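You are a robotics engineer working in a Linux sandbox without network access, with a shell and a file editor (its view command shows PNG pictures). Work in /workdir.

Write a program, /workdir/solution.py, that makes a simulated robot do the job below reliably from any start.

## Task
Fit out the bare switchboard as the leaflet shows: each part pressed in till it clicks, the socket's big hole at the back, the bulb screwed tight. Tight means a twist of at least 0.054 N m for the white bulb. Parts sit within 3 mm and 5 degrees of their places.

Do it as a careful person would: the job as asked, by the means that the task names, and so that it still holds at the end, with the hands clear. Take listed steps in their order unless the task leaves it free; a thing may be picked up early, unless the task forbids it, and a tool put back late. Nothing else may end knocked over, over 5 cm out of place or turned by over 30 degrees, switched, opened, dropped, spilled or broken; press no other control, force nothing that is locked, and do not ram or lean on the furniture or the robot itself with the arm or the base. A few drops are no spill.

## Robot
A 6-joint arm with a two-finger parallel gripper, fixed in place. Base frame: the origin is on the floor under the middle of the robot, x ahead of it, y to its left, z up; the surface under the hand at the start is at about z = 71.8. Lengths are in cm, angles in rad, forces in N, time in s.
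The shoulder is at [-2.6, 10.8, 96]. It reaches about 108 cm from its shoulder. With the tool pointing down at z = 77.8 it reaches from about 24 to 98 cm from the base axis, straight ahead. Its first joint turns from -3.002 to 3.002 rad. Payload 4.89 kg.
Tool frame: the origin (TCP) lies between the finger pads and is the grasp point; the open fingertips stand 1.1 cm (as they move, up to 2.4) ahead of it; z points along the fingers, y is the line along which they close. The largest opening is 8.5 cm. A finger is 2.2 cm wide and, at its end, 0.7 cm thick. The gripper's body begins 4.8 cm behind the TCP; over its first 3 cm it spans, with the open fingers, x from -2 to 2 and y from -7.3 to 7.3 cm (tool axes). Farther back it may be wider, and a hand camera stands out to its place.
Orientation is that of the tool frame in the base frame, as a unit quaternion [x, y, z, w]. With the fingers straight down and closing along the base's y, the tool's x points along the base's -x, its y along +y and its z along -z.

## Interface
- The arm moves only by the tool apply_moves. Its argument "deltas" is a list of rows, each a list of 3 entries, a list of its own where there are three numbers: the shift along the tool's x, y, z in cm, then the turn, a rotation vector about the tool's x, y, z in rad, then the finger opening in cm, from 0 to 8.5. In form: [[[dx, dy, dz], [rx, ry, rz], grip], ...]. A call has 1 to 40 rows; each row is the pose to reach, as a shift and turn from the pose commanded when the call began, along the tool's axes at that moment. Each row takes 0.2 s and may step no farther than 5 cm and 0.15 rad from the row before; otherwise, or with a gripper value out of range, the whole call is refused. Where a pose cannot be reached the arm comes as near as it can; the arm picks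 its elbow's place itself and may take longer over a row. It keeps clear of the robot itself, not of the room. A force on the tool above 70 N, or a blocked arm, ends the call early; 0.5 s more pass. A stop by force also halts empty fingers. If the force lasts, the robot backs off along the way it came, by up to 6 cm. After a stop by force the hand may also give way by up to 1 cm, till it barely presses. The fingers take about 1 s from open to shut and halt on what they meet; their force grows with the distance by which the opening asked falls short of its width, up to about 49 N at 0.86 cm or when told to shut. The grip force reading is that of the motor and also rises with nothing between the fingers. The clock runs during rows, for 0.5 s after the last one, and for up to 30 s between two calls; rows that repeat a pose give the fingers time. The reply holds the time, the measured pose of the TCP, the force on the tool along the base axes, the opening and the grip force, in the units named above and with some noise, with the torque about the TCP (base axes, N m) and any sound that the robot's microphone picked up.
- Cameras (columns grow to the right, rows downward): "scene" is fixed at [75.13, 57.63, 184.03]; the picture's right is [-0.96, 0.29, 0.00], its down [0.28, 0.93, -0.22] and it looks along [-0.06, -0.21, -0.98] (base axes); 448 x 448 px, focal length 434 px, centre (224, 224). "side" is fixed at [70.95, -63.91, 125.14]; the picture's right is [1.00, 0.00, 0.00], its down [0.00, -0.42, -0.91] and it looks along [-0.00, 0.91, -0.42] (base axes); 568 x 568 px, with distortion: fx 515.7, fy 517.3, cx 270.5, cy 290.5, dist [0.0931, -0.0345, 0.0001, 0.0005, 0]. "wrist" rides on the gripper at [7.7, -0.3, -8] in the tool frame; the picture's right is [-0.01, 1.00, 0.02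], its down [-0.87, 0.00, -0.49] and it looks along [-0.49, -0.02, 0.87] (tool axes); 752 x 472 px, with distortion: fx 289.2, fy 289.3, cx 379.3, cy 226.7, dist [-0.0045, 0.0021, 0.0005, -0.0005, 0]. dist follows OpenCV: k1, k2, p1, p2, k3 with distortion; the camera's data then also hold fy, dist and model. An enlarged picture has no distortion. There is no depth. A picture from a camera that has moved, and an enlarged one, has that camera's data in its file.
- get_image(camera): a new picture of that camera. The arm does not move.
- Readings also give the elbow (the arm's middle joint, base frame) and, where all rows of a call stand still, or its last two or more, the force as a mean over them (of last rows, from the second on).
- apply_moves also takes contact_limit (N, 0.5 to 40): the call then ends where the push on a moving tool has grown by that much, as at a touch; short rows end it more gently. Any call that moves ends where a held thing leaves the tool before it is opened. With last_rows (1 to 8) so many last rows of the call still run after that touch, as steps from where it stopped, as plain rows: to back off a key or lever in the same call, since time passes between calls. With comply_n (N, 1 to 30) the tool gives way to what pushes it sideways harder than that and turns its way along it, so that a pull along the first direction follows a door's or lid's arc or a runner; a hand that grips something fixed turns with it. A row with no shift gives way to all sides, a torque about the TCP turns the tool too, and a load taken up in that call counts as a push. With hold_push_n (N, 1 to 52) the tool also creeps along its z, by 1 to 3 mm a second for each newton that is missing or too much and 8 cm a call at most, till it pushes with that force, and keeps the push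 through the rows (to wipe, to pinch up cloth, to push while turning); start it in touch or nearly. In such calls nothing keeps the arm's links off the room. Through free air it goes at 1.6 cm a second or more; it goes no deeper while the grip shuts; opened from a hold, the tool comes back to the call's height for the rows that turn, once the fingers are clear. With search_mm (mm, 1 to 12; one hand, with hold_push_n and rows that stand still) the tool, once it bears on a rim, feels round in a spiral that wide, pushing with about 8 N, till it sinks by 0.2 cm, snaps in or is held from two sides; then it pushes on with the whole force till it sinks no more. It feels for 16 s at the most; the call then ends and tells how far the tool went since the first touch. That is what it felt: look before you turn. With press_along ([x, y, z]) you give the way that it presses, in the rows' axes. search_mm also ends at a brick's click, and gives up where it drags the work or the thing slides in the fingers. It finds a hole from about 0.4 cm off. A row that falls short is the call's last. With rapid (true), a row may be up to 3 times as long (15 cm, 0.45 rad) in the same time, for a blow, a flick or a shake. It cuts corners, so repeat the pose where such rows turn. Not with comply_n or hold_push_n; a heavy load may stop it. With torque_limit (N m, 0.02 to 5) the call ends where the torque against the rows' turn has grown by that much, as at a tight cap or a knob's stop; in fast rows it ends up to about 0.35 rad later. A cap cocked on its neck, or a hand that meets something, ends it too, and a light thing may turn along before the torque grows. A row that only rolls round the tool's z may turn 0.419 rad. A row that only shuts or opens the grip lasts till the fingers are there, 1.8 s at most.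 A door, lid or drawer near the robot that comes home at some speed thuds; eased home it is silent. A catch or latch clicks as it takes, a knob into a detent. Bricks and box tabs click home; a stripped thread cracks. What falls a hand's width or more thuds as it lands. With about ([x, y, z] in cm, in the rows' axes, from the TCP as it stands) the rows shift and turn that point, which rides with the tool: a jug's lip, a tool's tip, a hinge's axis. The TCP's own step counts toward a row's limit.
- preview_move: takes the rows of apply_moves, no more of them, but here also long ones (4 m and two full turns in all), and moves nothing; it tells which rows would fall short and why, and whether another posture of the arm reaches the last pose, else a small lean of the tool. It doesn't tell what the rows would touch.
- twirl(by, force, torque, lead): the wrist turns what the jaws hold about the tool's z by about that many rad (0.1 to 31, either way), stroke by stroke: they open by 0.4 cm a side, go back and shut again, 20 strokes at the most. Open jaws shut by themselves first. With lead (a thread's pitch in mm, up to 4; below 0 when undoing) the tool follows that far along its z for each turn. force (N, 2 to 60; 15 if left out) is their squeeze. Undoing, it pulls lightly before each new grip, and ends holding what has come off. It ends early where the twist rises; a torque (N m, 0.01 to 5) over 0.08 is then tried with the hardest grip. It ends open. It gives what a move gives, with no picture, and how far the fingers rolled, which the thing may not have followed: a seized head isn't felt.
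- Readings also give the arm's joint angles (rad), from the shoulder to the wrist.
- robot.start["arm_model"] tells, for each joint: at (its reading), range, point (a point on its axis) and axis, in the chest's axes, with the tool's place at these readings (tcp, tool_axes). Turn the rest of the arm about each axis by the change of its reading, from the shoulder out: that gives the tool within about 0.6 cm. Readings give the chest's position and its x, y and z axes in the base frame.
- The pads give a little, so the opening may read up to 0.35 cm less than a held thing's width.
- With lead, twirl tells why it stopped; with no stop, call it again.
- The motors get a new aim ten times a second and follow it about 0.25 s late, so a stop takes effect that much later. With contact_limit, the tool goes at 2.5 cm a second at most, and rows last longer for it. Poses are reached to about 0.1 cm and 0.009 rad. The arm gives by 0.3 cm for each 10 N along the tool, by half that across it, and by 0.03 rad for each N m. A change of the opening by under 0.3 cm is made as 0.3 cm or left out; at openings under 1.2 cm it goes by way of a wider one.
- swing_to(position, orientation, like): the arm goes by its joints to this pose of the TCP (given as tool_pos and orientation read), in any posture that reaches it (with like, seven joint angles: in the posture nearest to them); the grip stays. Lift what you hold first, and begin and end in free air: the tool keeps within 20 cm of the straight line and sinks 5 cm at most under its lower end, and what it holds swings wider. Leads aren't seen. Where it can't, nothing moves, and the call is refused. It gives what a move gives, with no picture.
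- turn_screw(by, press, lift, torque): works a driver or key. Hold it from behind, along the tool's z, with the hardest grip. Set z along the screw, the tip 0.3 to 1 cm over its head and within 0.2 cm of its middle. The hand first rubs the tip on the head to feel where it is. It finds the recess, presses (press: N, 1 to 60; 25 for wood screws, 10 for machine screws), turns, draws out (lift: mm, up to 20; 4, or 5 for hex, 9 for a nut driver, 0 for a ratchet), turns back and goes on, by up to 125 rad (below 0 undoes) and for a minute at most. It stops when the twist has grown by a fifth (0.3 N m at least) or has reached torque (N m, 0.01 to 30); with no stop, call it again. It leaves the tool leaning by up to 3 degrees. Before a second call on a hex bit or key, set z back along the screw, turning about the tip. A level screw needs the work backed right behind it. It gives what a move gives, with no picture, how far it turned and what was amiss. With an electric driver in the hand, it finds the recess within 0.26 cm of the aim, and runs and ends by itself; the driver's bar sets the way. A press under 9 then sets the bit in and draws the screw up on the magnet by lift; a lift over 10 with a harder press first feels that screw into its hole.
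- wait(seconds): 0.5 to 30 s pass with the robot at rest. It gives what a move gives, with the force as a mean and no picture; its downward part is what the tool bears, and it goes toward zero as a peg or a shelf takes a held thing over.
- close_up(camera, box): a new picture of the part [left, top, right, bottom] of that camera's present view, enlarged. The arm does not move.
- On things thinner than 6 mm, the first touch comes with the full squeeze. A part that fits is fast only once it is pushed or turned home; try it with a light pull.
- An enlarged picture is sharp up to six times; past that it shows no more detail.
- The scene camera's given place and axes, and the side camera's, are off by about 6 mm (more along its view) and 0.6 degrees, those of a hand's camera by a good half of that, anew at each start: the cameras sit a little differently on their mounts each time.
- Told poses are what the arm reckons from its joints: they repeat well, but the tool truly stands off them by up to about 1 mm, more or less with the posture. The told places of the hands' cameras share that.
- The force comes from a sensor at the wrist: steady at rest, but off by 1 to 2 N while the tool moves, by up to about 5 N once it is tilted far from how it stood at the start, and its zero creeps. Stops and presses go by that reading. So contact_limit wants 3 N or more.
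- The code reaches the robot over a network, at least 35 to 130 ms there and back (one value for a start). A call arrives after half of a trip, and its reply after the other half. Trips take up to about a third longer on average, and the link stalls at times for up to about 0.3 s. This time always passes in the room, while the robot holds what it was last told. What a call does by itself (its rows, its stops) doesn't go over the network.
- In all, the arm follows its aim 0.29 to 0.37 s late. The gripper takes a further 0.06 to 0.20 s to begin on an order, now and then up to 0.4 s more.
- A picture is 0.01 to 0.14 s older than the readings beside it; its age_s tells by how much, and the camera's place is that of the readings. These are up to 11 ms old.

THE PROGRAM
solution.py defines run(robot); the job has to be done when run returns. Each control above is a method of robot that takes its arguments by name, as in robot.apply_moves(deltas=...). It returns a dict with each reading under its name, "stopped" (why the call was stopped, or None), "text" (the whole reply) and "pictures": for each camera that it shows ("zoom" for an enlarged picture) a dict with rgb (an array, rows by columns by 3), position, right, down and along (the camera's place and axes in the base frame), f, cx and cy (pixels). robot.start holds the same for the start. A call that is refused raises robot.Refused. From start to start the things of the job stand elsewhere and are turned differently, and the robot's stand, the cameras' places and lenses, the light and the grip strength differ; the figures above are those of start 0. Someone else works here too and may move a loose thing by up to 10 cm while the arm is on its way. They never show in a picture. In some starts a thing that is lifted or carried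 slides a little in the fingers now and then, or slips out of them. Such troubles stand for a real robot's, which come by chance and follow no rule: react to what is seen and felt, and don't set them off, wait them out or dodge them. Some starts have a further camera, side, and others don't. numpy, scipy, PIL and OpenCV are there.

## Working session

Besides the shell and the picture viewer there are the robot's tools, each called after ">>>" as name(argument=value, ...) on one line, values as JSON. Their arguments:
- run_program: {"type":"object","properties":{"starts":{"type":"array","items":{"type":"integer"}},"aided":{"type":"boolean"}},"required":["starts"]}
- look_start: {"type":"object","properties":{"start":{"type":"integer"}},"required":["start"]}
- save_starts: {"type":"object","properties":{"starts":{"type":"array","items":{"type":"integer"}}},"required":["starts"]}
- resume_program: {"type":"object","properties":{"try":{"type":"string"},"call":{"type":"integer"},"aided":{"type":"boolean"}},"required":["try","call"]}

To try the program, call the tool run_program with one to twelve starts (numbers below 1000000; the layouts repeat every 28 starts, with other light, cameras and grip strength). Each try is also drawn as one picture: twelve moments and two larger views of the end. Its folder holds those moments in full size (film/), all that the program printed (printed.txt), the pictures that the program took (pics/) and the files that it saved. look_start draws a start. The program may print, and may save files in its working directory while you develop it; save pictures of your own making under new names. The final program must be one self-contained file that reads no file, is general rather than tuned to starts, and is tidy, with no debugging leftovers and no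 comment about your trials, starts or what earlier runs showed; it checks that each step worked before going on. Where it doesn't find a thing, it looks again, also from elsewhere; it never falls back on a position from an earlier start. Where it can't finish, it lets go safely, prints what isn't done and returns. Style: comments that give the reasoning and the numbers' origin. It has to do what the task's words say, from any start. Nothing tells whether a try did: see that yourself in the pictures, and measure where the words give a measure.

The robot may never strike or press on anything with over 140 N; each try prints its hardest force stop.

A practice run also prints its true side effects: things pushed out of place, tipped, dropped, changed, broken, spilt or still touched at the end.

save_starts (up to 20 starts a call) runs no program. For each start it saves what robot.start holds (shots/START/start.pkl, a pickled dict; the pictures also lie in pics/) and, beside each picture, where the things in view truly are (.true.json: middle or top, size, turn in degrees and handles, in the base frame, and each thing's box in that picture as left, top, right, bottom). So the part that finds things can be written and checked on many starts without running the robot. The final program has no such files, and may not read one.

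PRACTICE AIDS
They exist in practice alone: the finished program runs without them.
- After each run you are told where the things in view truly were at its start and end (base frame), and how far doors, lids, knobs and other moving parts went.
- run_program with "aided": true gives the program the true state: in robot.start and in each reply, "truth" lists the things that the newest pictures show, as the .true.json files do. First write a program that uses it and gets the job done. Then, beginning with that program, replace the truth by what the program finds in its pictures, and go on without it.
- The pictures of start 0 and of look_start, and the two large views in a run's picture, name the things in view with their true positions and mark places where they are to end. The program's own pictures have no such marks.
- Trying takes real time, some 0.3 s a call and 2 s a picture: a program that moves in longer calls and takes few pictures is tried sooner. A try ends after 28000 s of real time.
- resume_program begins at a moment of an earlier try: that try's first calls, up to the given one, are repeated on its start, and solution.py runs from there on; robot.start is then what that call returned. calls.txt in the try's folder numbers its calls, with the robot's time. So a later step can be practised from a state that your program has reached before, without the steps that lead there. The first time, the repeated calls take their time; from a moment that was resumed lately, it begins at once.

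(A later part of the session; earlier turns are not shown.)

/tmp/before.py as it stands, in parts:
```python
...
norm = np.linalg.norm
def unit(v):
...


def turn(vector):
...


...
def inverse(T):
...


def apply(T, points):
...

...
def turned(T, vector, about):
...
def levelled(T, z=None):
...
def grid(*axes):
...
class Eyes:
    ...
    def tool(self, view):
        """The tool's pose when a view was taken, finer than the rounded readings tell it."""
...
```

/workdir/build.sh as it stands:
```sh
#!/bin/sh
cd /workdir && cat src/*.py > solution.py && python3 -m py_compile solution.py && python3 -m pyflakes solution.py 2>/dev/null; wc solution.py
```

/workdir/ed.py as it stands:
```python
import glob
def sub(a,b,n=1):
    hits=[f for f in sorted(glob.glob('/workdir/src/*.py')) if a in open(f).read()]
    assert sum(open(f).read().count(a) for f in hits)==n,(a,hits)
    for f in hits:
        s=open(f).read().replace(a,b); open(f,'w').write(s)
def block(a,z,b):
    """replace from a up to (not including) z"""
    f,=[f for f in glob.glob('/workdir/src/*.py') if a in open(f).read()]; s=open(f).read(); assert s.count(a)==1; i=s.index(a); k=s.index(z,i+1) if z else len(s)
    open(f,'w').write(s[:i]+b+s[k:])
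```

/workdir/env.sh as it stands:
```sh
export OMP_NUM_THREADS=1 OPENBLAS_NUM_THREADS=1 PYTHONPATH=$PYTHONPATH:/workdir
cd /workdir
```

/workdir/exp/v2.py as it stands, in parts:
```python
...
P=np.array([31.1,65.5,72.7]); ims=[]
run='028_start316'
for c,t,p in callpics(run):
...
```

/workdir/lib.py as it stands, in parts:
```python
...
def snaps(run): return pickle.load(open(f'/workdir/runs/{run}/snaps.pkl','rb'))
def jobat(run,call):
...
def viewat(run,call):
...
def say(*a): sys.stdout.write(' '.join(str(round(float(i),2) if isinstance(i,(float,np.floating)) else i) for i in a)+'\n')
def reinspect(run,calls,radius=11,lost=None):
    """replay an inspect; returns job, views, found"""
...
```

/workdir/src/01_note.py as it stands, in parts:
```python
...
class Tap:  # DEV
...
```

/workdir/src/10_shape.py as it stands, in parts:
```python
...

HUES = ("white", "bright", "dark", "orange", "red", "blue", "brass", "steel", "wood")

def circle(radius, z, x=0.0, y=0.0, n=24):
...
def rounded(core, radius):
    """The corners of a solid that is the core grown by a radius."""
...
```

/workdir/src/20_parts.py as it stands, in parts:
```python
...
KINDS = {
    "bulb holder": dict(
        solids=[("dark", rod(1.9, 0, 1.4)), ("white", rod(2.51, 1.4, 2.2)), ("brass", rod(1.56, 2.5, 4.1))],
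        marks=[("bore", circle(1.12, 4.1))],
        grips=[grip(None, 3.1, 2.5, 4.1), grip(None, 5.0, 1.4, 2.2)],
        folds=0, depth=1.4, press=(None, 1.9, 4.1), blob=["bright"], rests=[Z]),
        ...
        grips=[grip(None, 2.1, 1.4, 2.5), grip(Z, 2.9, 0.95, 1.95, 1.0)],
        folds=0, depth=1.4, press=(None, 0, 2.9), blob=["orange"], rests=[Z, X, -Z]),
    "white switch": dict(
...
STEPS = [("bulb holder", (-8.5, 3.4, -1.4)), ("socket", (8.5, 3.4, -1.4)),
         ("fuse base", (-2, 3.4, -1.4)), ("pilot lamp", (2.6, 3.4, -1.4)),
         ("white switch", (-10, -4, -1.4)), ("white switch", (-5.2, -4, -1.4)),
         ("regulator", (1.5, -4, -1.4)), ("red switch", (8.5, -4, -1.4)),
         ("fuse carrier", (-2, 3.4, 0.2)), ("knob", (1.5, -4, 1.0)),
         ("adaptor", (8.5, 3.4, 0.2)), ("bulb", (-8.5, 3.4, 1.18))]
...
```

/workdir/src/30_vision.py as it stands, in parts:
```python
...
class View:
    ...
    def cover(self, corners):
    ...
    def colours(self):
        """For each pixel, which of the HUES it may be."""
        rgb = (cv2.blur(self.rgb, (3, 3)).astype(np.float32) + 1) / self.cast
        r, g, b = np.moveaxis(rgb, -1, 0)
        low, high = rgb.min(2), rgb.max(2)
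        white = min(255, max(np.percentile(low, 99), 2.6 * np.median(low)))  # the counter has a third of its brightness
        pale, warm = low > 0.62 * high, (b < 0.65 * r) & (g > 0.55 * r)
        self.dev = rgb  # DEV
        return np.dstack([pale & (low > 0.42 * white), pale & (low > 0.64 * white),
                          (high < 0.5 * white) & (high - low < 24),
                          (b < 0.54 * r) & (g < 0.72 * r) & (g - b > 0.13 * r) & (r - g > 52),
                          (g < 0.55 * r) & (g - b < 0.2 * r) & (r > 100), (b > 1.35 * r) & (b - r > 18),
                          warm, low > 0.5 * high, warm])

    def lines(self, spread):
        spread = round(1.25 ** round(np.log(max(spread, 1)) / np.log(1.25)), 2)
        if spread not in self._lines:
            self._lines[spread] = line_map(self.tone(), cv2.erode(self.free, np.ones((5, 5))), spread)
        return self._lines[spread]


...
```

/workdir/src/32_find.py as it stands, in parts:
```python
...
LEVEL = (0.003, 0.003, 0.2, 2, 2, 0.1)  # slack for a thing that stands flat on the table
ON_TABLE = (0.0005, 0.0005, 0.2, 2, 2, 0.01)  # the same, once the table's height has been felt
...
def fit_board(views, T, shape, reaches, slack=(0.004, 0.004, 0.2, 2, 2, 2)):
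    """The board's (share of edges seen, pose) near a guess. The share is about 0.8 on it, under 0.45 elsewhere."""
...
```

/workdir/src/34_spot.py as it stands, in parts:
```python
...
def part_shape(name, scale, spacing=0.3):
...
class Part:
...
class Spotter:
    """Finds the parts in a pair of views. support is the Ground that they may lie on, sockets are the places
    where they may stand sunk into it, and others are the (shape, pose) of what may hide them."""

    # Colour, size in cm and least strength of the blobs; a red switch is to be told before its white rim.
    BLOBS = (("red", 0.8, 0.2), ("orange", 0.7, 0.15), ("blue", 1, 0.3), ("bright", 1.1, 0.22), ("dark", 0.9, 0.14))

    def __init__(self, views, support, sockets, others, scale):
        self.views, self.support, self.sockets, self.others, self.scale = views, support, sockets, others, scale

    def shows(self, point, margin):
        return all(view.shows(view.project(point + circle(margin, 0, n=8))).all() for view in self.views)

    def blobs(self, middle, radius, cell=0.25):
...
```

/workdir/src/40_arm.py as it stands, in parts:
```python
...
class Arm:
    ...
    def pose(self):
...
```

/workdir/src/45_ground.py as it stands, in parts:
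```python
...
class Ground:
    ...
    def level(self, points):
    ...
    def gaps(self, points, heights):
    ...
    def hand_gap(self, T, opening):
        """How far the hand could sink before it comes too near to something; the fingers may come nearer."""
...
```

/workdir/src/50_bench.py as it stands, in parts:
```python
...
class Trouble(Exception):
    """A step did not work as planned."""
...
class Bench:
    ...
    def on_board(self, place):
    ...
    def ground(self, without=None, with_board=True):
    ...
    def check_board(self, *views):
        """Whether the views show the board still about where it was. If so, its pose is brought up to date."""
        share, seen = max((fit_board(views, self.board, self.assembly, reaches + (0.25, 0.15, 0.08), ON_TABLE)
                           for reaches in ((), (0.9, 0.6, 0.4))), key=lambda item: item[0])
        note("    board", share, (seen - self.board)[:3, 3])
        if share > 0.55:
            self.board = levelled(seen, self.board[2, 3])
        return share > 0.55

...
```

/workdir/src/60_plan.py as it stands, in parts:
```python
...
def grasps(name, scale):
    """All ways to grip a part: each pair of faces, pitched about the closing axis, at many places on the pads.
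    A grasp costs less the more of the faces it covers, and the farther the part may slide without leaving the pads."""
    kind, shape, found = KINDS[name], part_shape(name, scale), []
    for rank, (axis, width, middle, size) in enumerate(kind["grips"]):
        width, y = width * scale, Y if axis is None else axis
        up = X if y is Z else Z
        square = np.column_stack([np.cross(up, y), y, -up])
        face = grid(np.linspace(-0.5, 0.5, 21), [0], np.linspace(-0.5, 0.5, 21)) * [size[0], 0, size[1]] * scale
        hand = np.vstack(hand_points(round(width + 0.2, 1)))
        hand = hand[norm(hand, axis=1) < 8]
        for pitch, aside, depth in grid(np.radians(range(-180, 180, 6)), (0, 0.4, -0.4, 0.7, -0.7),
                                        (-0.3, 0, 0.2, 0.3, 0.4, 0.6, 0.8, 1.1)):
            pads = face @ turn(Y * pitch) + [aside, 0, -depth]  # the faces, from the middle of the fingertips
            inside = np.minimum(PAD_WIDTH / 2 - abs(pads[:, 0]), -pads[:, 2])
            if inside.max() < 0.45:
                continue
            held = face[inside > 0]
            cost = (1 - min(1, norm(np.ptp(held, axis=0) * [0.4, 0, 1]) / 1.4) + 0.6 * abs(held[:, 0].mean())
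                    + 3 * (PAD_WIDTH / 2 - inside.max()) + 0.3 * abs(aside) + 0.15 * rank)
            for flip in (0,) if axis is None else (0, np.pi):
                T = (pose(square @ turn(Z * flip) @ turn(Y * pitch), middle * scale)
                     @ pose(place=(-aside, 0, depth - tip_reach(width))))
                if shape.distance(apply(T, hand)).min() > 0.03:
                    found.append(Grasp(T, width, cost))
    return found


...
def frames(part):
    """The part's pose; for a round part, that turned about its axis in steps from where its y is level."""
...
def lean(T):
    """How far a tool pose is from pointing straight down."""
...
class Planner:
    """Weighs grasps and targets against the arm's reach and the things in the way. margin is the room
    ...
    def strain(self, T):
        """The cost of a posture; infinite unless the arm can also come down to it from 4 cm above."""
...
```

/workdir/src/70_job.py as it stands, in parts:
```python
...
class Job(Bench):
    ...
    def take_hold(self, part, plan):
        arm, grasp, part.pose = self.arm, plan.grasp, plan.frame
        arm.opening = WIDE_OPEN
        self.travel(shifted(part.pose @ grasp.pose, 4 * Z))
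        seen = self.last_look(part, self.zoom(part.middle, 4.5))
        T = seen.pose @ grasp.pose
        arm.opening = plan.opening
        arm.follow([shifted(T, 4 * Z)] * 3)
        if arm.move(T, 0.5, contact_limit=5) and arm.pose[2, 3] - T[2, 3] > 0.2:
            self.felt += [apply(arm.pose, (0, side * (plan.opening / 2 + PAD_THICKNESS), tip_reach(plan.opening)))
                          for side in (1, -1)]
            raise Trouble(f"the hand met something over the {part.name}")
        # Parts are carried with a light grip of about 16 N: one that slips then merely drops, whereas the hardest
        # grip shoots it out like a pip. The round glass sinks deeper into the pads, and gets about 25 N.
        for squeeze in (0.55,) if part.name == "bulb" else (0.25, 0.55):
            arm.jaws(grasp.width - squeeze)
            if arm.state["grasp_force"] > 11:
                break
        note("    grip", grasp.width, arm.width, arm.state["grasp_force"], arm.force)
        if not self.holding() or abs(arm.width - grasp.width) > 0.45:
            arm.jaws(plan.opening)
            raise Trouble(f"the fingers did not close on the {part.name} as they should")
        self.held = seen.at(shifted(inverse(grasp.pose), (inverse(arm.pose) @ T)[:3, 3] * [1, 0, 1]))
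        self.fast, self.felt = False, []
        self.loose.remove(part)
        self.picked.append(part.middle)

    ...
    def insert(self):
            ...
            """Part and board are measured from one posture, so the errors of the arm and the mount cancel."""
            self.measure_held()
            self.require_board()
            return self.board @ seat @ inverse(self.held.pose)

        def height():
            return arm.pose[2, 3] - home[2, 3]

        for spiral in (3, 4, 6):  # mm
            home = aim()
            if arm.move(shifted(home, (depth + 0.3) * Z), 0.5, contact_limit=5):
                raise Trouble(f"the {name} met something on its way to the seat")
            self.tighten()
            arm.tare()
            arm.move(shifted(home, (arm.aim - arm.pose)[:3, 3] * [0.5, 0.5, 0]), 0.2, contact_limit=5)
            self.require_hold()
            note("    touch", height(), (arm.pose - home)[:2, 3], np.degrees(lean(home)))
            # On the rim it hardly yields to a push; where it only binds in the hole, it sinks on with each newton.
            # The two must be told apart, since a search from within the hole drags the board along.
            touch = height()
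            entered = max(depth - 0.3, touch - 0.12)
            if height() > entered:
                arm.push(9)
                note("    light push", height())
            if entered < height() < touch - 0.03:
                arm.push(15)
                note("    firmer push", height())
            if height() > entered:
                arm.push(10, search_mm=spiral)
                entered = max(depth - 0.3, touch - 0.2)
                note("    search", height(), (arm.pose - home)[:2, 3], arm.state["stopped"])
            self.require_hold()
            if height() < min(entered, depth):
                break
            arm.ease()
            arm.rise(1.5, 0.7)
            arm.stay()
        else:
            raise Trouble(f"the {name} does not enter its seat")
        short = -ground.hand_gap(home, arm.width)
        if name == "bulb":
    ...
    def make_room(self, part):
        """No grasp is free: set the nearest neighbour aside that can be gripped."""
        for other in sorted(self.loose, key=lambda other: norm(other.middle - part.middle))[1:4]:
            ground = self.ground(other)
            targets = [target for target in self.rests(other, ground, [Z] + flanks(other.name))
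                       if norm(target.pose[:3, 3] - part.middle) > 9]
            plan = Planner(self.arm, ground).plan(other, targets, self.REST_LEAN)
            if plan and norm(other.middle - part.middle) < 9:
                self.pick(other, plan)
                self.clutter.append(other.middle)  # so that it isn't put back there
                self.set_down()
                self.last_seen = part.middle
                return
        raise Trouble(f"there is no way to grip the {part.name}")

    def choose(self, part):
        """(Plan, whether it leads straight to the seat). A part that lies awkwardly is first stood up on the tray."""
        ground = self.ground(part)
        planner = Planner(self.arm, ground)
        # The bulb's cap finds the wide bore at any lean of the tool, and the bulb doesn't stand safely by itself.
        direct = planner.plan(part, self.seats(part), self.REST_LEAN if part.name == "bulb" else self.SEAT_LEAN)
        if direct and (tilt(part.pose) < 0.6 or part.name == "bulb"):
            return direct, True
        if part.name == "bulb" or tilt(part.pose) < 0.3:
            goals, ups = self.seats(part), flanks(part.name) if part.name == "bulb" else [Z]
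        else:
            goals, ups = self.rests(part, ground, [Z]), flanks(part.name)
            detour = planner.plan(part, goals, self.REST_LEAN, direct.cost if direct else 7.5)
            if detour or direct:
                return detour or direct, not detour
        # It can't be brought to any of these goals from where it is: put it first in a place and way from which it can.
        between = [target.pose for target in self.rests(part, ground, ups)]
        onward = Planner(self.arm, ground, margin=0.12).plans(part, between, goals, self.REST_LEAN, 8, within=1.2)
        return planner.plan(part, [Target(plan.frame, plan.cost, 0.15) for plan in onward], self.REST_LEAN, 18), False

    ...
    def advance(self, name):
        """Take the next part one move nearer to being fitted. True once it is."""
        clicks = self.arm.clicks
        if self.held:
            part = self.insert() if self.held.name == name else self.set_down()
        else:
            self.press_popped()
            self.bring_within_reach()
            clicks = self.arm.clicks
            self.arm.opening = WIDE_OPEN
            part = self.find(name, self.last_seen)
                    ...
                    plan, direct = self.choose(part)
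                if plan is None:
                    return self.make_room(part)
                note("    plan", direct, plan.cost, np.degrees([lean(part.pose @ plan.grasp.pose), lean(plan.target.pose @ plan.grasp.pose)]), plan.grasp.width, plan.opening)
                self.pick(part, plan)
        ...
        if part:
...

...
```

View /workdir/v/a.png

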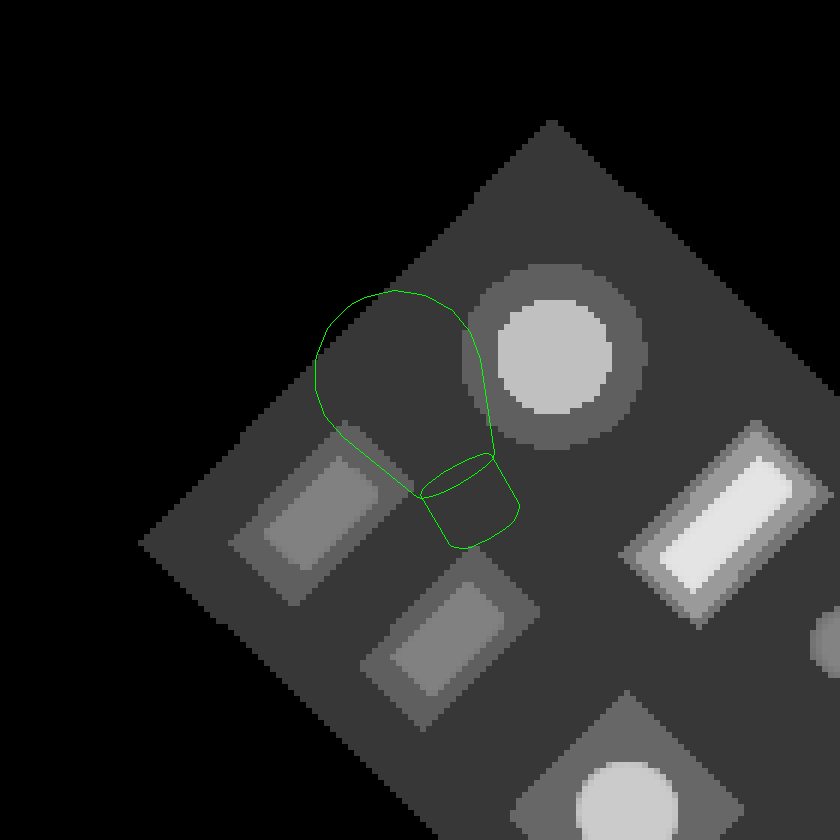

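```bash
cd /workdir && . ./env.sh && cat > exp/v7.py <<'E'
from lib import *
j=jobat('028_start241',541); j.loose=[]; j.clutter=[]
g=j.ground(); pl=Planner(j.arm,g); s=j.scale; rng=np.random.default_rng(0)
sh=part_shape('bulb',s); C=np.array([0,0,4.99*s]); Rr=2.26*s
disc=np.array([q for q in grid(np.arange(-2.2,2.21,.15),np.arange(-2.2,2.21,.15),[0]) if norm(q)<Rr]); dz=np.sqrt(Rr**2-norm(disc,axis=1)**2)
hz=lambda c:(g.level(c+disc)+dz).max()
G=grasps('bulb',s); glass=[x for x in G if x.width>3]; cap=[x for x in G if x.width<3]
skew=[x._replace(pose=turned(x.pose,X*a,C)) for x in glass for a in(.32,-.32)]
def best(p,G):
    b=-9
    L=[(F@x.pose,x) for F in frames(p) for x in G]
    L=sorted([(lean(T)-x.cost,i) for i,(T,x) in enumerate(L) if lean(T)<1.2])and[L[i] for _,i in sorted([(lean(T)-x.cost,i) for i,(T,x) in enumerate(L) if lean(T)<1.2])]
    for T,x in L:
        a=g.hand_gap(T,x.width+.5)
        if a>b:
            a=min(a,g.hand_gap(T,x.width))
            if a>b and pl.strain(T)<9: b=a
        if b>0: break
    return b
out=[]
while len(out)<50:
    c=j.on_board((rng.uniform(-12,12),rng.uniform(-7,7),0))
    for _ in range(60):
        n=min((c+d for d in circle(.15,0,n=8)),key=hz)
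        if hz(n)<hz(c)-.01: c=n
        else: break
    c[2]=hz(c)
    if c[2]<j.board[2,3]+1.5: continue
    yaw=rng.uniform(0,7)
    for a in np.radians(range(150,60,-2)):
        R=turn(Z*yaw)@turn(Y*a); T=pose(R,c-R@C)
        pts=apply(T,sh.patch[sh.patch[:,2]<3.8*s])
        if g.gaps(pts,g.exact).min()<0: break
    if a>2.2: continue
    p=Part('bulb',s,T); b=best(p,glass)
    out.append([b,best(p,cap),best(p,skew)] if b<0 else [b,1,1])
    if b<0: say(apply(inverse(j.board),c)/s,np.degrees(a),np.array(out[-1]))
say(len(out))
E
time python3 exp/v7.py
```

```text
[-5.36  0.18  2.26] 88.0 [-0.32 -0.09 -0.02]
[-5.4   0.27  2.26] 90.0 [-0.47  0.05 -0.28]
[11.57 -1.09  2.26] 112.0 [-1.09 -0.38  0.32]
[1.35 6.63 2.26] 96.0 [-0.8  -0.05  0.  ]
[-10.17  -0.22   2.47] 92.0 [-0.01  0.45  0.85]
[-10.86   0.11   2.32] 74.0 [-0.4  -0.4   0.28]
[ 5.5  -4.45  2.42] 82.0 [-0.69  0.99  0.11]
[-2.56 -5.99  2.5 ] 92.0 [-0.1   0.57  0.26]
[10.64 -1.07  2.79] 92.0 [-0.62  0.44 -0.23]
[ 6.86 -1.03  2.91] 64.0 [-0.41 -0.8   0.09]
[11.69 -4.7   2.26] 76.0 [-1.53  0.14 -0.71]
[-5.62  0.32  2.26] 120.0 [-0.11  0.33 -0.1 ]
[-5.39  6.22  2.26] 122.0 [-0.03  0.51 -0.15]
[1.08 4.89 3.19] 62.0 [-0.26  0.5   0.08]
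[-5.4   0.14  2.26] 74.0 [-0.02 -0.87  0.19]
[1.37 0.58 2.26] 116.0 [-0.86  1.06 -0.5 ]
[ 5.5  -1.86  2.42] 110.0 [-0.27  1.71  0.32]
50
real	0m27.016s
user	0m26.902s
sys	0m0.088s
```

```bash
cd /workdir && . ./env.sh && cat src/32_find.py && cat > exp/v8.py <<'E'
from lib import *
import os
rows=[]
for f in sorted(glob.glob('runs/0[12]*/log.txt')):
    run=f.split('/')[1]; L=open(f).read().splitlines(); S=None
    for i,l in enumerate(L):
        w=l.split()
        if len(w)>3 and w[1]=='touch' and float(w[-1])>25:
            b=[x for x in L[max(0,i-4):i] if x.split()[1]=='board']
            if not b: continue
            S=S or snaps(run); c=int(b[-1].split()[0])
            try: j=jobat(run,c); v=viewat(run,c)
            except Exception as e: continue
            d=v.eye-j.board[:3,3]; u=unit(-d*[1,1,0]); sh=(S[c+1]['board']-j.board)[:3,3]
            share,T=fit_board([v],j.board,j.assembly,(.25,.15,.08),(.01,.01,.02,.15,.15,.15))
            rows.append((round(d[2],1),run,j.held.name,'lean',w[-1],'elev',round(np.degrees(np.arcsin(unit(d)[2]))),'share',b[-1].split()[2],'along',sh@u,'across',np.cross(u,sh)[2],'touch',w[2],'| free',share,(T-j.board)[:3,3]@u,(T-j.board)[2,3]))
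for r in sorted(rows): say(*r)
E
python3 exp/v8.py
```

```text
# ------------------------------------------------------------------ finding the large things

LEVEL = (0.003, 0.003, 0.2, 2, 2, 0.1)  # slack for a thing that stands flat on the table
ON_TABLE = (0.0005, 0.0005, 0.2, 2, 2, 0.01)  # the same, once the table's height has been felt
UPRIGHT = (0.0001, 0.0001, 0.3, 2, 2, 2)  # and for one that stands straight at any height


def find_outlines(view, outlines, middle, radius, scales, yaws, cell=0.35):
    """The likeliest (pose, scale) of a wooden thing's outlines, level at the height of middle and within radius
    of it. The picture is redrawn as if seen from straight above, where each turn and size is one correlation."""
    half = int((norm(outlines[0][:, :2], axis=1).max() + 1.5) * max(scales) / cell) + 2
    steps = np.arange(-int(radius / cell) - half, int(radius / cell) + half + 1) * cell
    ground = np.dstack([*np.meshgrid(steps, steps), np.zeros((len(steps),) * 2)]) + middle
    pixels = view.project(ground).astype(np.float32)
    blur = 1 if view.density(middle) * cell < 3 else 2
    above = cv2.remap(view.tone(blur), pixels[..., 0], pixels[..., 1], cv2.INTER_LINEAR,
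                      borderMode=cv2.BORDER_REPLICATE)
    shown = cv2.erode(view.shows(pixels).astype(np.uint8), None)
    warmth = above[..., 0] / above[..., 2]  # wood is redder than the grey counter, whatever the colour cast
    wood = np.clip((warmth - np.percentile(warmth, 30)) / 0.12, 0, 1) * shown
    features = np.dstack([line_map(above, shown, 1.1), wood]).astype(np.float32)
    points, ways, _ = map(np.array, zip(*[piece for outline in outlines for piece in along_outline(outline, cell)]))
    rim, rim_ways, _ = map(np.array, zip(*along_outline(outlines[0], cell)))
    found = []
    for scale, yaw in itertools.product(scales, yaws):
        R = turn(Z * yaw)
        pattern = np.zeros((2 * half + 1, 2 * half + 1, 3), np.float32)
        for places, channels, values in ((points, slice(2), doubled(ways @ R[:2].T)),
                                         (rim + 1.2 * np.cross(Z, rim_ways), 2, 1),
                                         (rim - 1.2 * np.cross(Z, rim_ways), 2, -0.5)):
            column, row = np.rint(places @ R[:2].T * scale / cell).astype(int).T + half
            np.add.at(pattern, (row, column, channels), values)
        _, score, _, (column, row) = cv2.minMaxLoc(cv2.matchTemplate(features, pattern, cv2.TM_CCORR))
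        found.append((score, pose(R, ground[row + half, column + half]), scale))
    return [item[1:] for item in sorted(found, key=lambda item: -item[0])[:8]]


@functools.lru_cache(None)
def board_shape(scale, count=0):
    """The board with so many of its parts fitted."""
    solids, marks = list(BOARD_SOLIDS), list(BOARD_MARKS)
    for name, seat in STEPS[:count]:
        kind = KINDS[name]
        solids += [(colour, corners + seat)
                   for colour, corners in kind["solids"] if corners[:, 2].max() > kind["depth"] + 0.05]
        marks += [(colour, outline + seat) for colour, outline in kind["marks"]]
    return Shape(solids, marks, scale, 0.5)


def fit_board(views, T, shape, reaches, slack=(0.004, 0.004, 0.2, 2, 2, 2)):
    """The board's (share of edges seen, pose) near a guess. The share is about 0.8 on it, under 0.45 elsewhere."""
    pixel = 1 / views[0].density(T[:3, 3])
    T = fit_pose(shape, T, views, [max(reach, 1.5 * pixel) for reach in reaches], slack=slack)
    return edge_share(shape, T, views, max(0.08, 0.6 * pixel), least=12, inner=0.2), T


def find_board(view, middle, radius, scales, count=0):
    """The board's (share of edges seen, pose, scale), with so many parts fitted."""
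    fits, outlines = [], [oblong(26, 16, 0)] + BOARD_HOLES[count:]
    for guess, scale in find_outlines(view, outlines, middle, radius, scales, np.radians(range(0, 360, 4))):
        for half_turn in (0, np.pi):
            T = guess @ pose(turn(Z * half_turn))
            fits.append((*fit_board([view], T, board_shape(scale, count), (1, 0.6, 0.4, 0.15)), scale))
    return max(fits, key=lambda item: item[0])


def find_tray(view, middle, radius, scale):
    """The tray's (share of edges seen, pose); middle lies on the table."""
    shape, fits = Shape(TRAY_SOLIDS, (), scale, 0.7), []
    for T, _ in find_outlines(view, TRAY_OUTLINES, middle + Z, radius, [scale], np.radians(range(0, 360, 3))):
        for half_turn in (0, np.pi):
            guess = shifted(T, -Z) @ pose(turn(Z * half_turn))
            guess = fit_pose(shape, guess, [view], (1, 0.6, 0.4, 0.3), slack=LEVEL)
            fits.append((edge_share(shape, guess, [view], 0.15, least=150), guess))
    return max(fits, key=lambda item: item[0])


def find_leaflet(view, middle, radius):
    """The leaflet's (share of edges seen, pose, scale), facing the robot; middle lies on the table."""
    places = grid(*[np.arange(-radius, radius, 1.4)] * 2, [0]) + middle
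    corners = LEAFLET_CARD[[0, 2, 6, 4]]
    points, ways, _ = map(np.array, zip(*along_outline(corners, 4)))
    inner = points + 0.12 * (corners.mean(0) - points)
    paper = (view.rgb.min(2) > 0.7 * view.rgb.max(2)) & (view.rgb.max(2) > 1.2 * np.median(view.rgb))
    paper, grey = cv2.blur(np.float32(paper), (7, 7)), cv2.blur(np.float32(view.rgb.min(2)), (3, 3))
    found = []
    for scale, yaw in itertools.product((0.93, 0.97, 1.02, 1.06),
                                        heading(middle) - np.pi / 2 + np.radians(np.arange(-60, 70, 5))):
        R = turn(Z * yaw)
        rim = places[:, None] + scale * points @ R.T
        pixels = view.project(rim)
        lines = view.at(view.lines(0.7 * view.density(middle)), pixels)
        agree = (lines * doubled(view.project(rim + ways @ R.T) - pixels)).sum(2)
        pale = view.at(paper, view.project(places[:, None] + scale * inner @ R.T))
        score = ((agree + 0.5 * pale - 0.3) * view.shows(pixels)).mean(1)
        found.append((score.max(), pose(R, places[score.argmax()]), scale))
    fits = []
    for (_, T, rough), change in itertools.product(sorted(found, key=lambda item: -item[0])[:6],
                                                   np.linspace(-0.04, 0.04, 5)):
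        scale = rough + change
        card = Shape([("white", LEAFLET_CARD)], (), scale, 1.0)
        T = fit_pose(card, T, [view], (2.5, 1.5, 0.8, 0.5), slack=LEVEL)
        # The counter's edge can pass for the card's lower one, but the strip behind it is a fifth duller than paper.
        strip, core = (view.at(grey, view.project(apply(T, scale * spots)))
                       for spots in (inner[points[:, 2] < 0.1], (points + corners.mean(0)) / 2))
        dullness = max(0, 0.9 - np.percentile(strip, 70) / np.percentile(core + 1, 80))
        fits.append((edge_share(card, T, [view], 0.25, least=100) - 1.5 * dullness, T, scale))
    return max(fits, key=lambda item: item[0])


3.9 014_start26 socket lean 54.12 elev 17 share 0.83 along 0.14 across -0.11 touch 1.09 | free 0.94 0.07 0.07
4.1 015_start83 bulb lean 78.04 elev 12 share 0.73 along 0.08 across 0.01 touch 0.51 | free 0.73 0.03 0.01
4.2 023_start251 bulb lean 78.04 elev 12 share 0.65 along 0.27 across 0.03 touch 1.49 | free 0.75 0.0 0.07
4.3 024_start251 bulb lean 77.99 elev 12 share 0.71 along 0.23 across -0.0 touch 1.35 | free 0.75 0.0 0.04
4.7 028_start241 bulb lean 72.03 elev 15 share 0.57 along 0.33 across 0.06 touch 1.59 | free 0.77 0.06 0.1
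4.8 015_start73 bulb lean 71.99 elev 16 share 0.74 along 0.02 across 0.0 touch 0.63 | free 0.74 0.0 0.0
4.9 025_start297 bulb lean 72.0 elev 17 share 0.78 along 0.04 across 0.03 touch 0.45 | free 0.78 0.02 -0.0
5.0 025_start269 bulb lean 72.02 elev 16 share 0.76 along 0.08 across -0.02 touch 0.51 | free 0.8 0.04 -0.02
5.4 014_start5 bulb lean 71.98 elev 17 share 0.77 along 0.07 across 0.03 touch 0.44 | free 0.85 0.04 0.04
5.5 024_start257 bulb lean 72.04 elev 18 share 0.62 along 0.14 across 0.05 touch 1.4 | free 0.84 -0.0 0.12
6.0 022_start145 bulb lean 72.03 elev 19 share 0.84 along 0.07 across 0.08 touch 0.57 | free 0.86 0.03 0.01
6.2 025_start290 bulb lean 65.96 elev 29 share 0.81 along -0.03 across -0.03 touch 0.36 | free 0.83 0.0 -0.03
6.3 014_start10 bulb lean 66.03 elev 29 share 0.84 along 0.01 across -0.04 touch 0.41 | free 0.87 0.04 -0.01
6.4 022_start150 bulb lean 66.06 elev 30 share 0.78 along 0.07 across -0.01 touch 0.42 | free 0.8 0.04 0.04
6.5 022_start151 bulb lean 66.05 elev 20 share 0.79 along 0.08 across 0.03 touch 0.35 | free 0.82 0.04 0.03
6.6 014_start11 bulb lean 66.03 elev 29 share 0.83 along 0.07 across 0.07 touch 0.46 | free 0.86 0.01 0.05
6.9 028_start328 bulb lean 60.04 elev 26 share 0.84 along 0.05 across -0.02 touch 0.47 | free 0.85 0.02 0.03
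7.1 023_start244 bulb lean 60.02 elev 26 share 0.83 along -0.01 across 0.0 touch 0.46 | free 0.85 -0.04 0.02
7.3 015_start76 bulb lean 60.02 elev 27 share 0.82 along 0.08 across 0.03 touch 0.49 | free 0.84 0.02 0.05
7.6 014_start23 bulb lean 60.02 elev 32 share 0.82 along 0.04 across 0.05 touch 0.52 | free 0.86 -0.01 0.06
7.6 022_start140 bulb lean 60.03 elev 25 share 0.81 along 0.1 across 0.0 touch 0.42 | free 0.87 0.02 0.07
7.8 025_start280 bulb lean 60.03 elev 26 share 0.85 along 0.02 across -0.01 touch 0.37 | free 0.86 0.02 -0.02
7.9 014_start0 bulb lean 60.0 elev 27 share 0.74 along 0.11 across 0.06 touch 0.49 | free 0.81 0.06 0.06
7.9 025_start303 bulb lean 60.01 elev 32 share 0.89 along 0.0 across 0.02 touch 0.42 | free 0.89 -0.0 0.01
8.5 014_start12 socket lean 35.92 elev 36 share 0.98 along -0.02 across 0.02 touch 1.02 | free 0.87 0.0 -0.03
8.5 022_start152 socket lean 35.89 elev 34 share 0.89 along 0.09 across -0.02 touch 1.09 | free 0.87 0.03 0.07
8.7 025_start292 socket lean 36.13 elev 37 share 0.89 along 0.14 across -0.05 touch 1.22 | free 0.84 0.07 0.06
10.6 022_start147 knob lean 30.02 elev 35 share 0.8 along 0.09 across 0.03 touch 0.18 | free 0.8 0.02 0.08
10.6 028_start287 knob lean 30.03 elev 35 share 0.82 along 0.02 across 0.01 touch 0.11 | free 0.78 -0.0 0.02
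10.9 028_start315 knob lean 30.03 elev 36 share 0.79 along 0.02 across 0.03 touch 0.18 | free 0.82 -0.07 0.09
11.0 025_start259 knob lean 30.05 elev 36 share 0.8 along -0.06 across -0.0 touch 0.14 | free 0.76 -0.06 -0.02
11.1 014_start7 knob lean 29.98 elev 35 share 0.77 along 0.04 across -0.03 touch 0.1 | free 0.79 -0.05 0.09
11.5 015_start63 knob lean 30.05 elev 37 share 0.84 along 0.05 across 0.03 touch 0.75 | free 0.83 -0.0 0.05
17.3 013_start26 socket lean 59.68 elev 64 share 0.96 along 0.02 across -0.08 touch 1.16 | free 0.76 -0.0 0.05
21.6 023_start250 bulb lean 54.0 elev 76 share 0.91 along 0.01 across -0.01 touch 0.48 | free 0.37 0.02 0.01
21.8 014_start26 bulb lean 53.87 elev 76 share 0.88 along 0.07 across -0.12 touch 0.46 | free 0.48 0.06 0.05
22.1 023_start247 bulb lean 59.96 elev 75 share 0.91 along 0.03 across -0.04 touch 0.52 | free 0.46 0.03 0.01
22.5 023_start241 bulb lean 53.89 elev 64 share 0.82 along 0.01 across -0.02 touch 1.38 | free 0.72 0.01 0.01
```

```bash
cd /workdir && . ./env.sh && python3 - <<'E'
s=open('exp/v8.py').read()
s=s.replace("share,T=fit_board([v],j.board,j.assembly,(.25,.15,.08),(.01,.01,.02,.15,.15,.15))","""for co in j.held.shape.solids: v.cover(apply(j.eyes.tool(v)@j.held.pose,rounded(co,.08)))
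            share,T=max((fit_board([v],j.board,j.assembly,r+(.25,.15,.08),LEVEL) for r in ((),(.9,.6,.4))),key=lambda i:i[0])""")
s=s.replace("(T-j.board)[2,3]))","np.cross(u,(T-j.board)[:3,3])[2],(T-j.board)[2,3]))")
open('exp/v8.py','w').write(s)
E
python3 exp/v8.py
```

```text
3.9 014_start26 socket lean 54.12 elev 17 share 0.83 along 0.14 across -0.11 touch 1.09 | free 0.93 0.08 -0.09 0.07
4.1 015_start83 bulb lean 78.04 elev 12 share 0.73 along 0.08 across 0.01 touch 0.51 | free 0.74 0.07 0.01 0.01
4.2 023_start251 bulb lean 78.04 elev 12 share 0.65 along 0.27 across 0.03 touch 1.49 | free 0.75 0.04 0.01 0.07
4.3 024_start251 bulb lean 77.99 elev 12 share 0.71 along 0.23 across -0.0 touch 1.35 | free 0.77 0.03 -0.01 0.04
4.7 028_start241 bulb lean 72.03 elev 15 share 0.57 along 0.33 across 0.06 touch 1.59 | free 0.77 0.08 0.03 0.12
4.8 015_start73 bulb lean 71.99 elev 16 share 0.74 along 0.02 across 0.0 touch 0.63 | free 0.74 0.02 0.0 0.0
4.9 025_start297 bulb lean 72.0 elev 17 share 0.78 along 0.04 across 0.03 touch 0.45 | free 0.78 0.04 0.03 -0.0
5.0 025_start269 bulb lean 72.02 elev 16 share 0.76 along 0.08 across -0.02 touch 0.51 | free 0.8 0.06 -0.02 -0.01
5.4 014_start5 bulb lean 71.98 elev 17 share 0.77 along 0.07 across 0.03 touch 0.44 | free 0.84 0.03 0.02 0.04
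5.5 024_start257 bulb lean 72.04 elev 18 share 0.62 along 0.14 across 0.05 touch 1.4 | free 0.83 -0.0 0.03 0.12
6.0 022_start145 bulb lean 72.03 elev 19 share 0.84 along 0.07 across 0.08 touch 0.57 | free 0.86 0.03 0.07 0.01
6.2 025_start290 bulb lean 65.96 elev 29 share 0.81 along -0.03 across -0.03 touch 0.36 | free 0.83 -0.0 -0.02 -0.03
6.3 014_start10 bulb lean 66.03 elev 29 share 0.84 along 0.01 across -0.04 touch 0.41 | free 0.86 0.04 -0.01 -0.02
6.4 022_start150 bulb lean 66.06 elev 30 share 0.78 along 0.07 across -0.01 touch 0.42 | free 0.8 0.04 -0.03 0.03
6.5 022_start151 bulb lean 66.05 elev 20 share 0.79 along 0.08 across 0.03 touch 0.35 | free 0.81 0.04 0.03 0.03
6.6 014_start11 bulb lean 66.03 elev 29 share 0.83 along 0.07 across 0.07 touch 0.46 | free 0.86 0.01 0.04 0.04
6.9 028_start328 bulb lean 60.04 elev 26 share 0.84 along 0.05 across -0.02 touch 0.47 | free 0.85 0.03 -0.03 0.02
7.1 023_start244 bulb lean 60.02 elev 26 share 0.83 along -0.01 across 0.0 touch 0.46 | free 0.86 -0.04 -0.01 0.02
7.3 015_start76 bulb lean 60.02 elev 27 share 0.82 along 0.08 across 0.03 touch 0.49 | free 0.84 0.03 0.02 0.04
7.6 014_start23 bulb lean 60.02 elev 32 share 0.82 along 0.04 across 0.05 touch 0.52 | free 0.86 -0.01 0.02 0.05
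7.6 022_start140 bulb lean 60.03 elev 25 share 0.81 along 0.1 across 0.0 touch 0.42 | free 0.86 0.03 -0.02 0.06
7.8 025_start280 bulb lean 60.03 elev 26 share 0.85 along 0.02 across -0.01 touch 0.37 | free 0.86 0.03 -0.01 -0.02
7.9 014_start0 bulb lean 60.0 elev 27 share 0.74 along 0.11 across 0.06 touch 0.49 | free 0.8 0.07 0.04 0.05
7.9 025_start303 bulb lean 60.01 elev 32 share 0.89 along 0.0 across 0.02 touch 0.42 | free 0.89 0.0 0.02 0.0
8.5 014_start12 socket lean 35.92 elev 36 share 0.98 along -0.02 across 0.02 touch 1.02 | free 0.99 0.0 0.01 -0.03
8.5 022_start152 socket lean 35.89 elev 34 share 0.89 along 0.09 across -0.02 touch 1.09 | free 0.97 0.03 0.01 0.07
8.7 025_start292 socket lean 36.13 elev 37 share 0.89 along 0.14 across -0.05 touch 1.22 | free 0.98 0.07 0.0 0.06
10.6 022_start147 knob lean 30.02 elev 35 share 0.8 along 0.09 across 0.03 touch 0.18 | free 0.85 0.02 0.01 0.08
10.6 028_start287 knob lean 30.03 elev 35 share 0.82 along 0.02 across 0.01 touch 0.11 | free 0.82 0.0 0.01 0.02
10.9 028_start315 knob lean 30.03 elev 36 share 0.79 along 0.02 across 0.03 touch 0.18 | free 0.86 -0.07 0.02 0.09
11.0 025_start259 knob lean 30.05 elev 36 share 0.8 along -0.06 across -0.0 touch 0.14 | free 0.8 -0.05 0.0 -0.02
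11.1 014_start7 knob lean 29.98 elev 35 share 0.77 along 0.04 across -0.03 touch 0.1 | free 0.83 -0.04 -0.04 0.09
11.5 015_start63 knob lean 30.05 elev 37 share 0.84 along 0.05 across 0.03 touch 0.75 | free 0.87 0.01 0.02 0.05
17.3 013_start26 socket lean 59.68 elev 64 share 0.96 along 0.02 across -0.08 touch 1.16 | free 0.98 0.01 -0.07 0.04
21.6 023_start250 bulb lean 54.0 elev 76 share 0.91 along 0.01 across -0.01 touch 0.48 | free 0.91 0.01 -0.01 0.0
21.8 014_start26 bulb lean 53.87 elev 76 share 0.88 along 0.07 across -0.12 touch 0.46 | free 0.89 0.07 -0.11 0.02
22.1 023_start247 bulb lean 59.96 elev 75 share 0.91 along 0.03 across -0.04 touch 0.52 | free 0.9 0.03 -0.03 0.01
22.5 023_start241 bulb lean 53.89 elev 64 share 0.82 along 0.01 across -0.02 touch 1.38 | free 0.82 0.01 -0.02 0.01
```

```bash
cd /workdir && . ./env.sh && cat > exp/v9.py <<'E'
from lib import *
rows=[]
for f in sorted(glob.glob('runs/02[458]*/log.txt')):
    run=f.split('/')[1]; L=open(f).read().splitlines(); S=None
    for i,l in enumerate(L):
        w=l.split()
        if len(w)>3 and w[1]=='touch' and float(w[-1])<25 and i%2:
            b=[x for x in L[max(0,i-4):i] if x.split()[1]=='board']
            if not b: continue
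            c=int(b[-1].split()[0])
            try: j=jobat(run,c); v=viewat(run,c)
            except Exception as e: continue
            for co in j.held.shape.solids: v.cover(apply(j.eyes.tool(v)@j.held.pose,rounded(co,.08)))
            P=np.multiply(STEPS[len(j.fitted)][1],j.scale)
            (s0,T0),(s1,T1)=[max((fit_board([v],j.board,j.assembly,r+(.25,.15,.08),sl) for r in ((),(.9,.6,.4))),key=lambda i:i[0]) for sl in (ON_TABLE,LEVEL)]
            a,b=[(apply(levelled(T,j.board[2,3]),P)-apply(j.board,P))[:2] for T in (T0,T1)]
            rows.append((s0,s1,norm(a),norm(b),norm(a-b),(T1-T0)[2,3]))
rows=np.array(rows); np.set_printoptions(precision=3); say(len(rows)); say(np.percentile(rows,[0,5,50,95,100],axis=0))
E
python3 exp/v9.py; grep -n "ON_TABLE\|LEVEL" src/*.py; grep -n -A8 "def levelled" src/*.py
```

```text
207
[[ 0.779  0.788  0.003  0.003  0.001 -0.034]
 [ 0.877  0.884  0.009  0.011  0.001 -0.013]
 [ 0.936  0.946  0.041  0.04   0.007  0.015]
 [ 0.987  0.99   0.103  0.105  0.02   0.039]
 [ 0.993  0.995  0.308  0.304  0.048  0.062]]
src/32_find.py:3:LEVEL = (0.003, 0.003, 0.2, 2, 2, 0.1)  # slack for a thing that stands flat on the table
src/32_find.py:4:ON_TABLE = (0.0005, 0.0005, 0.2, 2, 2, 0.01)  # the same, once the table's height has been felt
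src/32_find.py:73:            guess = fit_pose(shape, guess, [view], (1, 0.6, 0.4, 0.3), slack=LEVEL)
src/32_find.py:102:        T = fit_pose(card, T, [view], (2.5, 1.5, 0.8, 0.5), slack=LEVEL)
src/50_bench.py:263:        share, seen = max((fit_board(views, self.board, self.assembly, reaches + (0.25, 0.15, 0.08), ON_TABLE)
src/00_head.py:75:def levelled(T, z=None):
src/00_head.py-76-    return pose(turn(Z * heading(T[:, 0])), (T[0, 3], T[1, 3], T[2, 3] if z is None else z))
src/00_head.py-77-
src/00_head.py-78-
src/00_head.py-79-def wrap(angle):
src/00_head.py-80-    return (angle + np.pi) % (2 * np.pi) - np.pi
src/00_head.py-81-
src/00_head.py-82-
src/00_head.py-83-def grid(*axes):
```

```bash
cd /workdir && . ./env.sh && python3 - <<'E'
from ed import *
sub('''ON_TABLE = (0.0005, 0.0005, 0.2, 2, 2, 0.01)  # the same, once the table's height has been felt
''','')
sub('''        """Whether the views show the board still about where it was. If so, its pose is brought up to date."""
        share, seen = max((fit_board(views, self.board, self.assembly, reaches + (0.25, 0.15, 0.08), ON_TABLE)''',
'''        """Whether the views show the board still about where it was. If so, its pose is brought up to date.
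        The fit leaves the height free: seen at a graze, the arm's error of 1 mm in it would pass for 3 mm sideways."""
        share, seen = max((fit_board(views, self.board, self.assembly, reaches + (0.25, 0.15, 0.08), LEVEL)''')
sub('''        for spiral in (3, 4, 6):  # mm
''','''        rim = depth - 0.6 * (name == "bulb")  # the top-heavy bulb stands only once its cap is 6 mm in
        for spiral in (3, 4, 6):  # mm
''')
sub('entered = max(depth - 0.3, touch - 0.12)','entered = min(rim, max(depth - 0.3, touch - 0.12))')
sub('entered = max(depth - 0.3, touch - 0.2)','entered = min(rim, max(depth - 0.3, touch - 0.2))')
sub('if height() < min(entered, depth):','if height() < entered:')
sub('''    kind, shape, found = KINDS[name], part_shape(name, scale), []
''','''    kind, shape, found = KINDS[name], part_shape(name, scale), []
    rank_cost = 2 if name == "bulb" else 0.15  # the bulb is taken by its cap only where its glass is hemmed in
''')
sub('0.3 * abs(aside) + 0.15 * rank)','0.3 * abs(aside) + rank_cost * rank)')
sub('arm.pose[2, 3] - T[2, 3] > 0.2:','arm.pose[2, 3] - T[2, 3] > 0.3:')
sub('''        """No grasp is free: set the nearest neighbour aside that can be gripped."""''','''        """No grasp is free: set the nearest neighbour aside that can be gripped. False if there is none."""''')
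sub('''                self.last_seen = part.middle
                return
        raise Trouble(f"there is no way to grip the {part.name}")

    def choose(self, part):''','''                self.last_seen = part.middle
                return True
        return False

    def choose(self, part, margin=0.0):''')
sub('''        planner = Planner(self.arm, ground)
        # The bulb's cap''','''        planner = Planner(self.arm, ground, margin)
        # The bulb's cap''')
sub('''                if plan is None:
                    return self.make_room(part)
''','''                if plan is None and self.make_room(part):
                    return False
                for margin in (-0.2, -0.4):  # hemmed in by fitted parts: the fingertips go as deep as these let them
                    if plan is None:
                        plan, direct = self.choose(part, margin)
                if plan is None:
                    raise Trouble(f"there is no way to grip the {name}")
''')
sub('HUES = ("white", "bright", "dark", "orange", "red",','HUES = ("white", "bright", "dark", "orange", "vivid", "red",')
sub('''        """For each pixel, which of the HUES it may be."""
        rgb = (cv2.blur(self.rgb, (3, 3)).astype(np.float32) + 1) / self.cast
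''','''        """For each pixel, which of the HUES it may be. The limits take in the parts' colours in any light;
        "bright" and "vivid" are the cores of white and orange, which little else shares."""
        raw = cv2.blur(self.rgb, (3, 3)).astype(np.float32)
        rgb = (raw + 1) / self.cast
''')
block('''        self.dev = rgb  # DEV''','''
    def lines(''','''        blue = (b > 1.35 * r) & (b - r > 18)
        r = r * np.interp(raw[..., 0], (235, 255), (1, 1.25))  # overexposed, red reads too low and orange looks yellow
        self.dev = rgb  # DEV
        return np.dstack([pale & (low > 0.42 * white), pale & (low > 0.64 * white),
                          (high < 0.5 * white) & (high - low < 24),
                          (b < 0.6 * r) & (g < 0.8 * r) & (g - b > 0.09 * r) & (r - g > 35),
                          (b < 0.54 * r) & (g < 0.75 * r) & (g - b > 0.12 * r) & (r - g > 45),
                          (g < 0.57 * r) & (g - b < 0.22 * r) & (r > 100), blue, warm, low > 0.5 * high, warm])
''')
sub('("orange", 0.7, 0.15)','("vivid", 0.7, 0.15)')
sub('blob=["orange"]','blob=["vivid"]')
E
cat > exp/v6.py <<'E'
from lib import *
j,vs,found=reinspect('028_start241',[539,541],7)
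p=found[0]
for m in (0,-.2,-.4):
    t=time.time(); plan,direct=j.choose(p,m); say(plan and (plan.cost,plan.grasp.width,plan.opening,np.degrees(lean(plan.frame@plan.grasp.pose))),direct, time.time()-t)
for run,cs in (('028_start316',[35,37]),('028_start316',[63,65]),('025_start259',[34,36]),('028_start241',[34,36]),('025_start297',[31,33])):
  try:
    t=time.time(); j,vs,found=reinspect(run,cs); say(run,Tap.log[-1].replace('np.float64',''),time.time()-t)
  except Exception as e: say(run,e)
E
python3 exp/v6.py; grep -m2 seen runs/025_start297/log.txt; python3 audit.py 028 | cut -c1-200 | head -70
```

```text
None False 2.45
None False 1.74
(np.float64(4.649719352854344), np.float64(4.13138), np.float64(4.88138), np.float64(52.35579001745936)) True 0.2
028_start316 0     seen [('red switch', 0.89, 0), ('regulator', 0.96, 0), ('fuse base', 0.94, 0), ('pilot lamp', 0.86, 106), ('white switch', 0.92, 0), ('white switch', 0.9, 0), ('knob', 0.94, 0)] 1 4.54
028_start316 0     seen [('bulb holder', 0.94, 0), ('pilot lamp', 0.88, 106)] 16 8.71
025_start259 0     seen [('red switch', 0.82, 0), ('pilot lamp', 0.85, 88), ('white switch', 0.79, 0), ('fuse carrier', 0.73, 111)] 0 4.55
028_start241 0     seen [('red switch', 0.91, 0), ('bulb holder', 0.91, 0), ('knob', 0.92, 0), ('pilot lamp', 0.8, 87), ('white switch', 0.74, 16), ('white switch', 0.84, 0)] 0 3.95
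025_start297 list index out of range
32     seen [('adaptor', 0.89, 0), ('socket', 0.77, 13), ('regulator', 0.77, 0), ('fuse base', 0.74, 0), ('fuse carrier', 0.8, 0), ('bulb holder', 0.78, 0)] 0
36     seen [('bulb holder', 0.91, 0), ('red switch', 0.91, 0), ('pilot lamp', 0.84, 87), ('white switch', 0.81, 16), ('white switch', 0.82, 0), ('knob', 0.93, 0)] 0
028_start241 snaps 111111111110 F 32 search 000001000010 off [0.01 0.05 0.15] minsc 0 twirl [] [] cpu 136.56
028_start287 snaps 111111111110 F 36 search 000000000000 off [0.02 0.03 0.09] minsc 0.82 twirl ['9.37T', '0.02T'] [] cpu 93.69
028_start301 snaps 111111111110 F 36 search 000000000010 off [0.05 0.02 0.11] minsc 0.69 twirl ['9.23T', '0.02T'] [] cpu 83.58
028_start304 snaps 111111111110 F 40 search 010000000000 off [0.06 0.06 0.18] minsc 0.7 twirl ['7.91T', '0.0T'] [] cpu 107.9
028_start314 snaps 111111111110 F 36 search 001000000000 off [0.01 0.04 0.08] minsc 0.78 twirl ['9.2T', '0.02T'] [] cpu 77.4
028_start315 snaps 111111111110 F 32 search 001000010000 off [0.03 0.02 0.1 ] minsc 0.8 twirl ['9.36T', '0.02T'] [] cpu 105.97
028_start316 snaps 1110 F 28 search 0000 off [0.01 0.03 0.06] minsc 0 twirl [] [] cpu 448.6
028_start322 snaps 111111111110 F 36 search 000000000000 off [0.03 0.05 0.17] minsc 0.76 twirl ['7.98T', '0.02T'] [] cpu 84.63
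028_start323 snaps 111111111110 F 45 search 000110000000 off [0.02 0.03 0.1 ] minsc 0.72 twirl ['10.0?', '0.49T', '0.0T'] [] cpu 81.64
028_start326 snaps 111111111110 F 32 search 000000000000 off [0.02 0.03 0.11] minsc 0.81 twirl ['10.0?', '1.08T', '0.02T'] [] cpu 99.85
028_start328 snaps 111111111110 F 45 search 001100000000 off [0.02 0.03 0.13] minsc 0.84 twirl ['10.0?', '0.52T', '0.02T'] [] cpu 92.63
028_start330 snaps 111111111110 F 32 search 000010000000 off [0.03 0.02 0.13] minsc 0.73 twirl ['10.0?', '0.31T', '0.0T'] [] cpu 91.51
```

```bash
cd /workdir && . ./env.sh && grep -n -E "!!|slid|sought" runs/028_start301/log.txt runs/028_start322/log.txt | sed 's/  */ /g' | cut -c1-200; cat resume.py; python3 resume.py 028_start241 537
```

```text
runs/028_start301/log.txt:15:61 slid [-2.45 -0.51 0. ] [-2.32 -0.45 -0.08] [ 5.37 1.81 -0.08] None
runs/028_start301/log.txt:86:200 !! Trying again: stopped on the way: stopped in row 7: the held thing left the tool; the commanded pose is now the measured one.
runs/028_start301/log.txt:107:246 !! Looking for the white switch.
runs/028_start301/log.txt:247:541 !! Each part has clicked in, and the bulb is tight.
runs/028_start322/log.txt:136:303 !! Trying again: the red switch is no longer where it was.
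runs/028_start322/log.txt:228:494 !! Each part has clicked in, and the bulb is tight.
"""resume.py run call: builds solution.py with the job's state after that call"""
import sys,pickle,base64,os
os.system('./build.sh'); d=pickle.load(open(f'runs/{sys.argv[1]}/snaps.pkl','rb'))[int(sys.argv[2])+1]; d.pop('reply'); d.pop('call')
s=open('solution.py').read().replace('RESUME = None','RESUME = %r'%base64.b64encode(pickle.dumps(d))); open('solution.py','w').write(s)
  2328  15486 125167 solution.py
```

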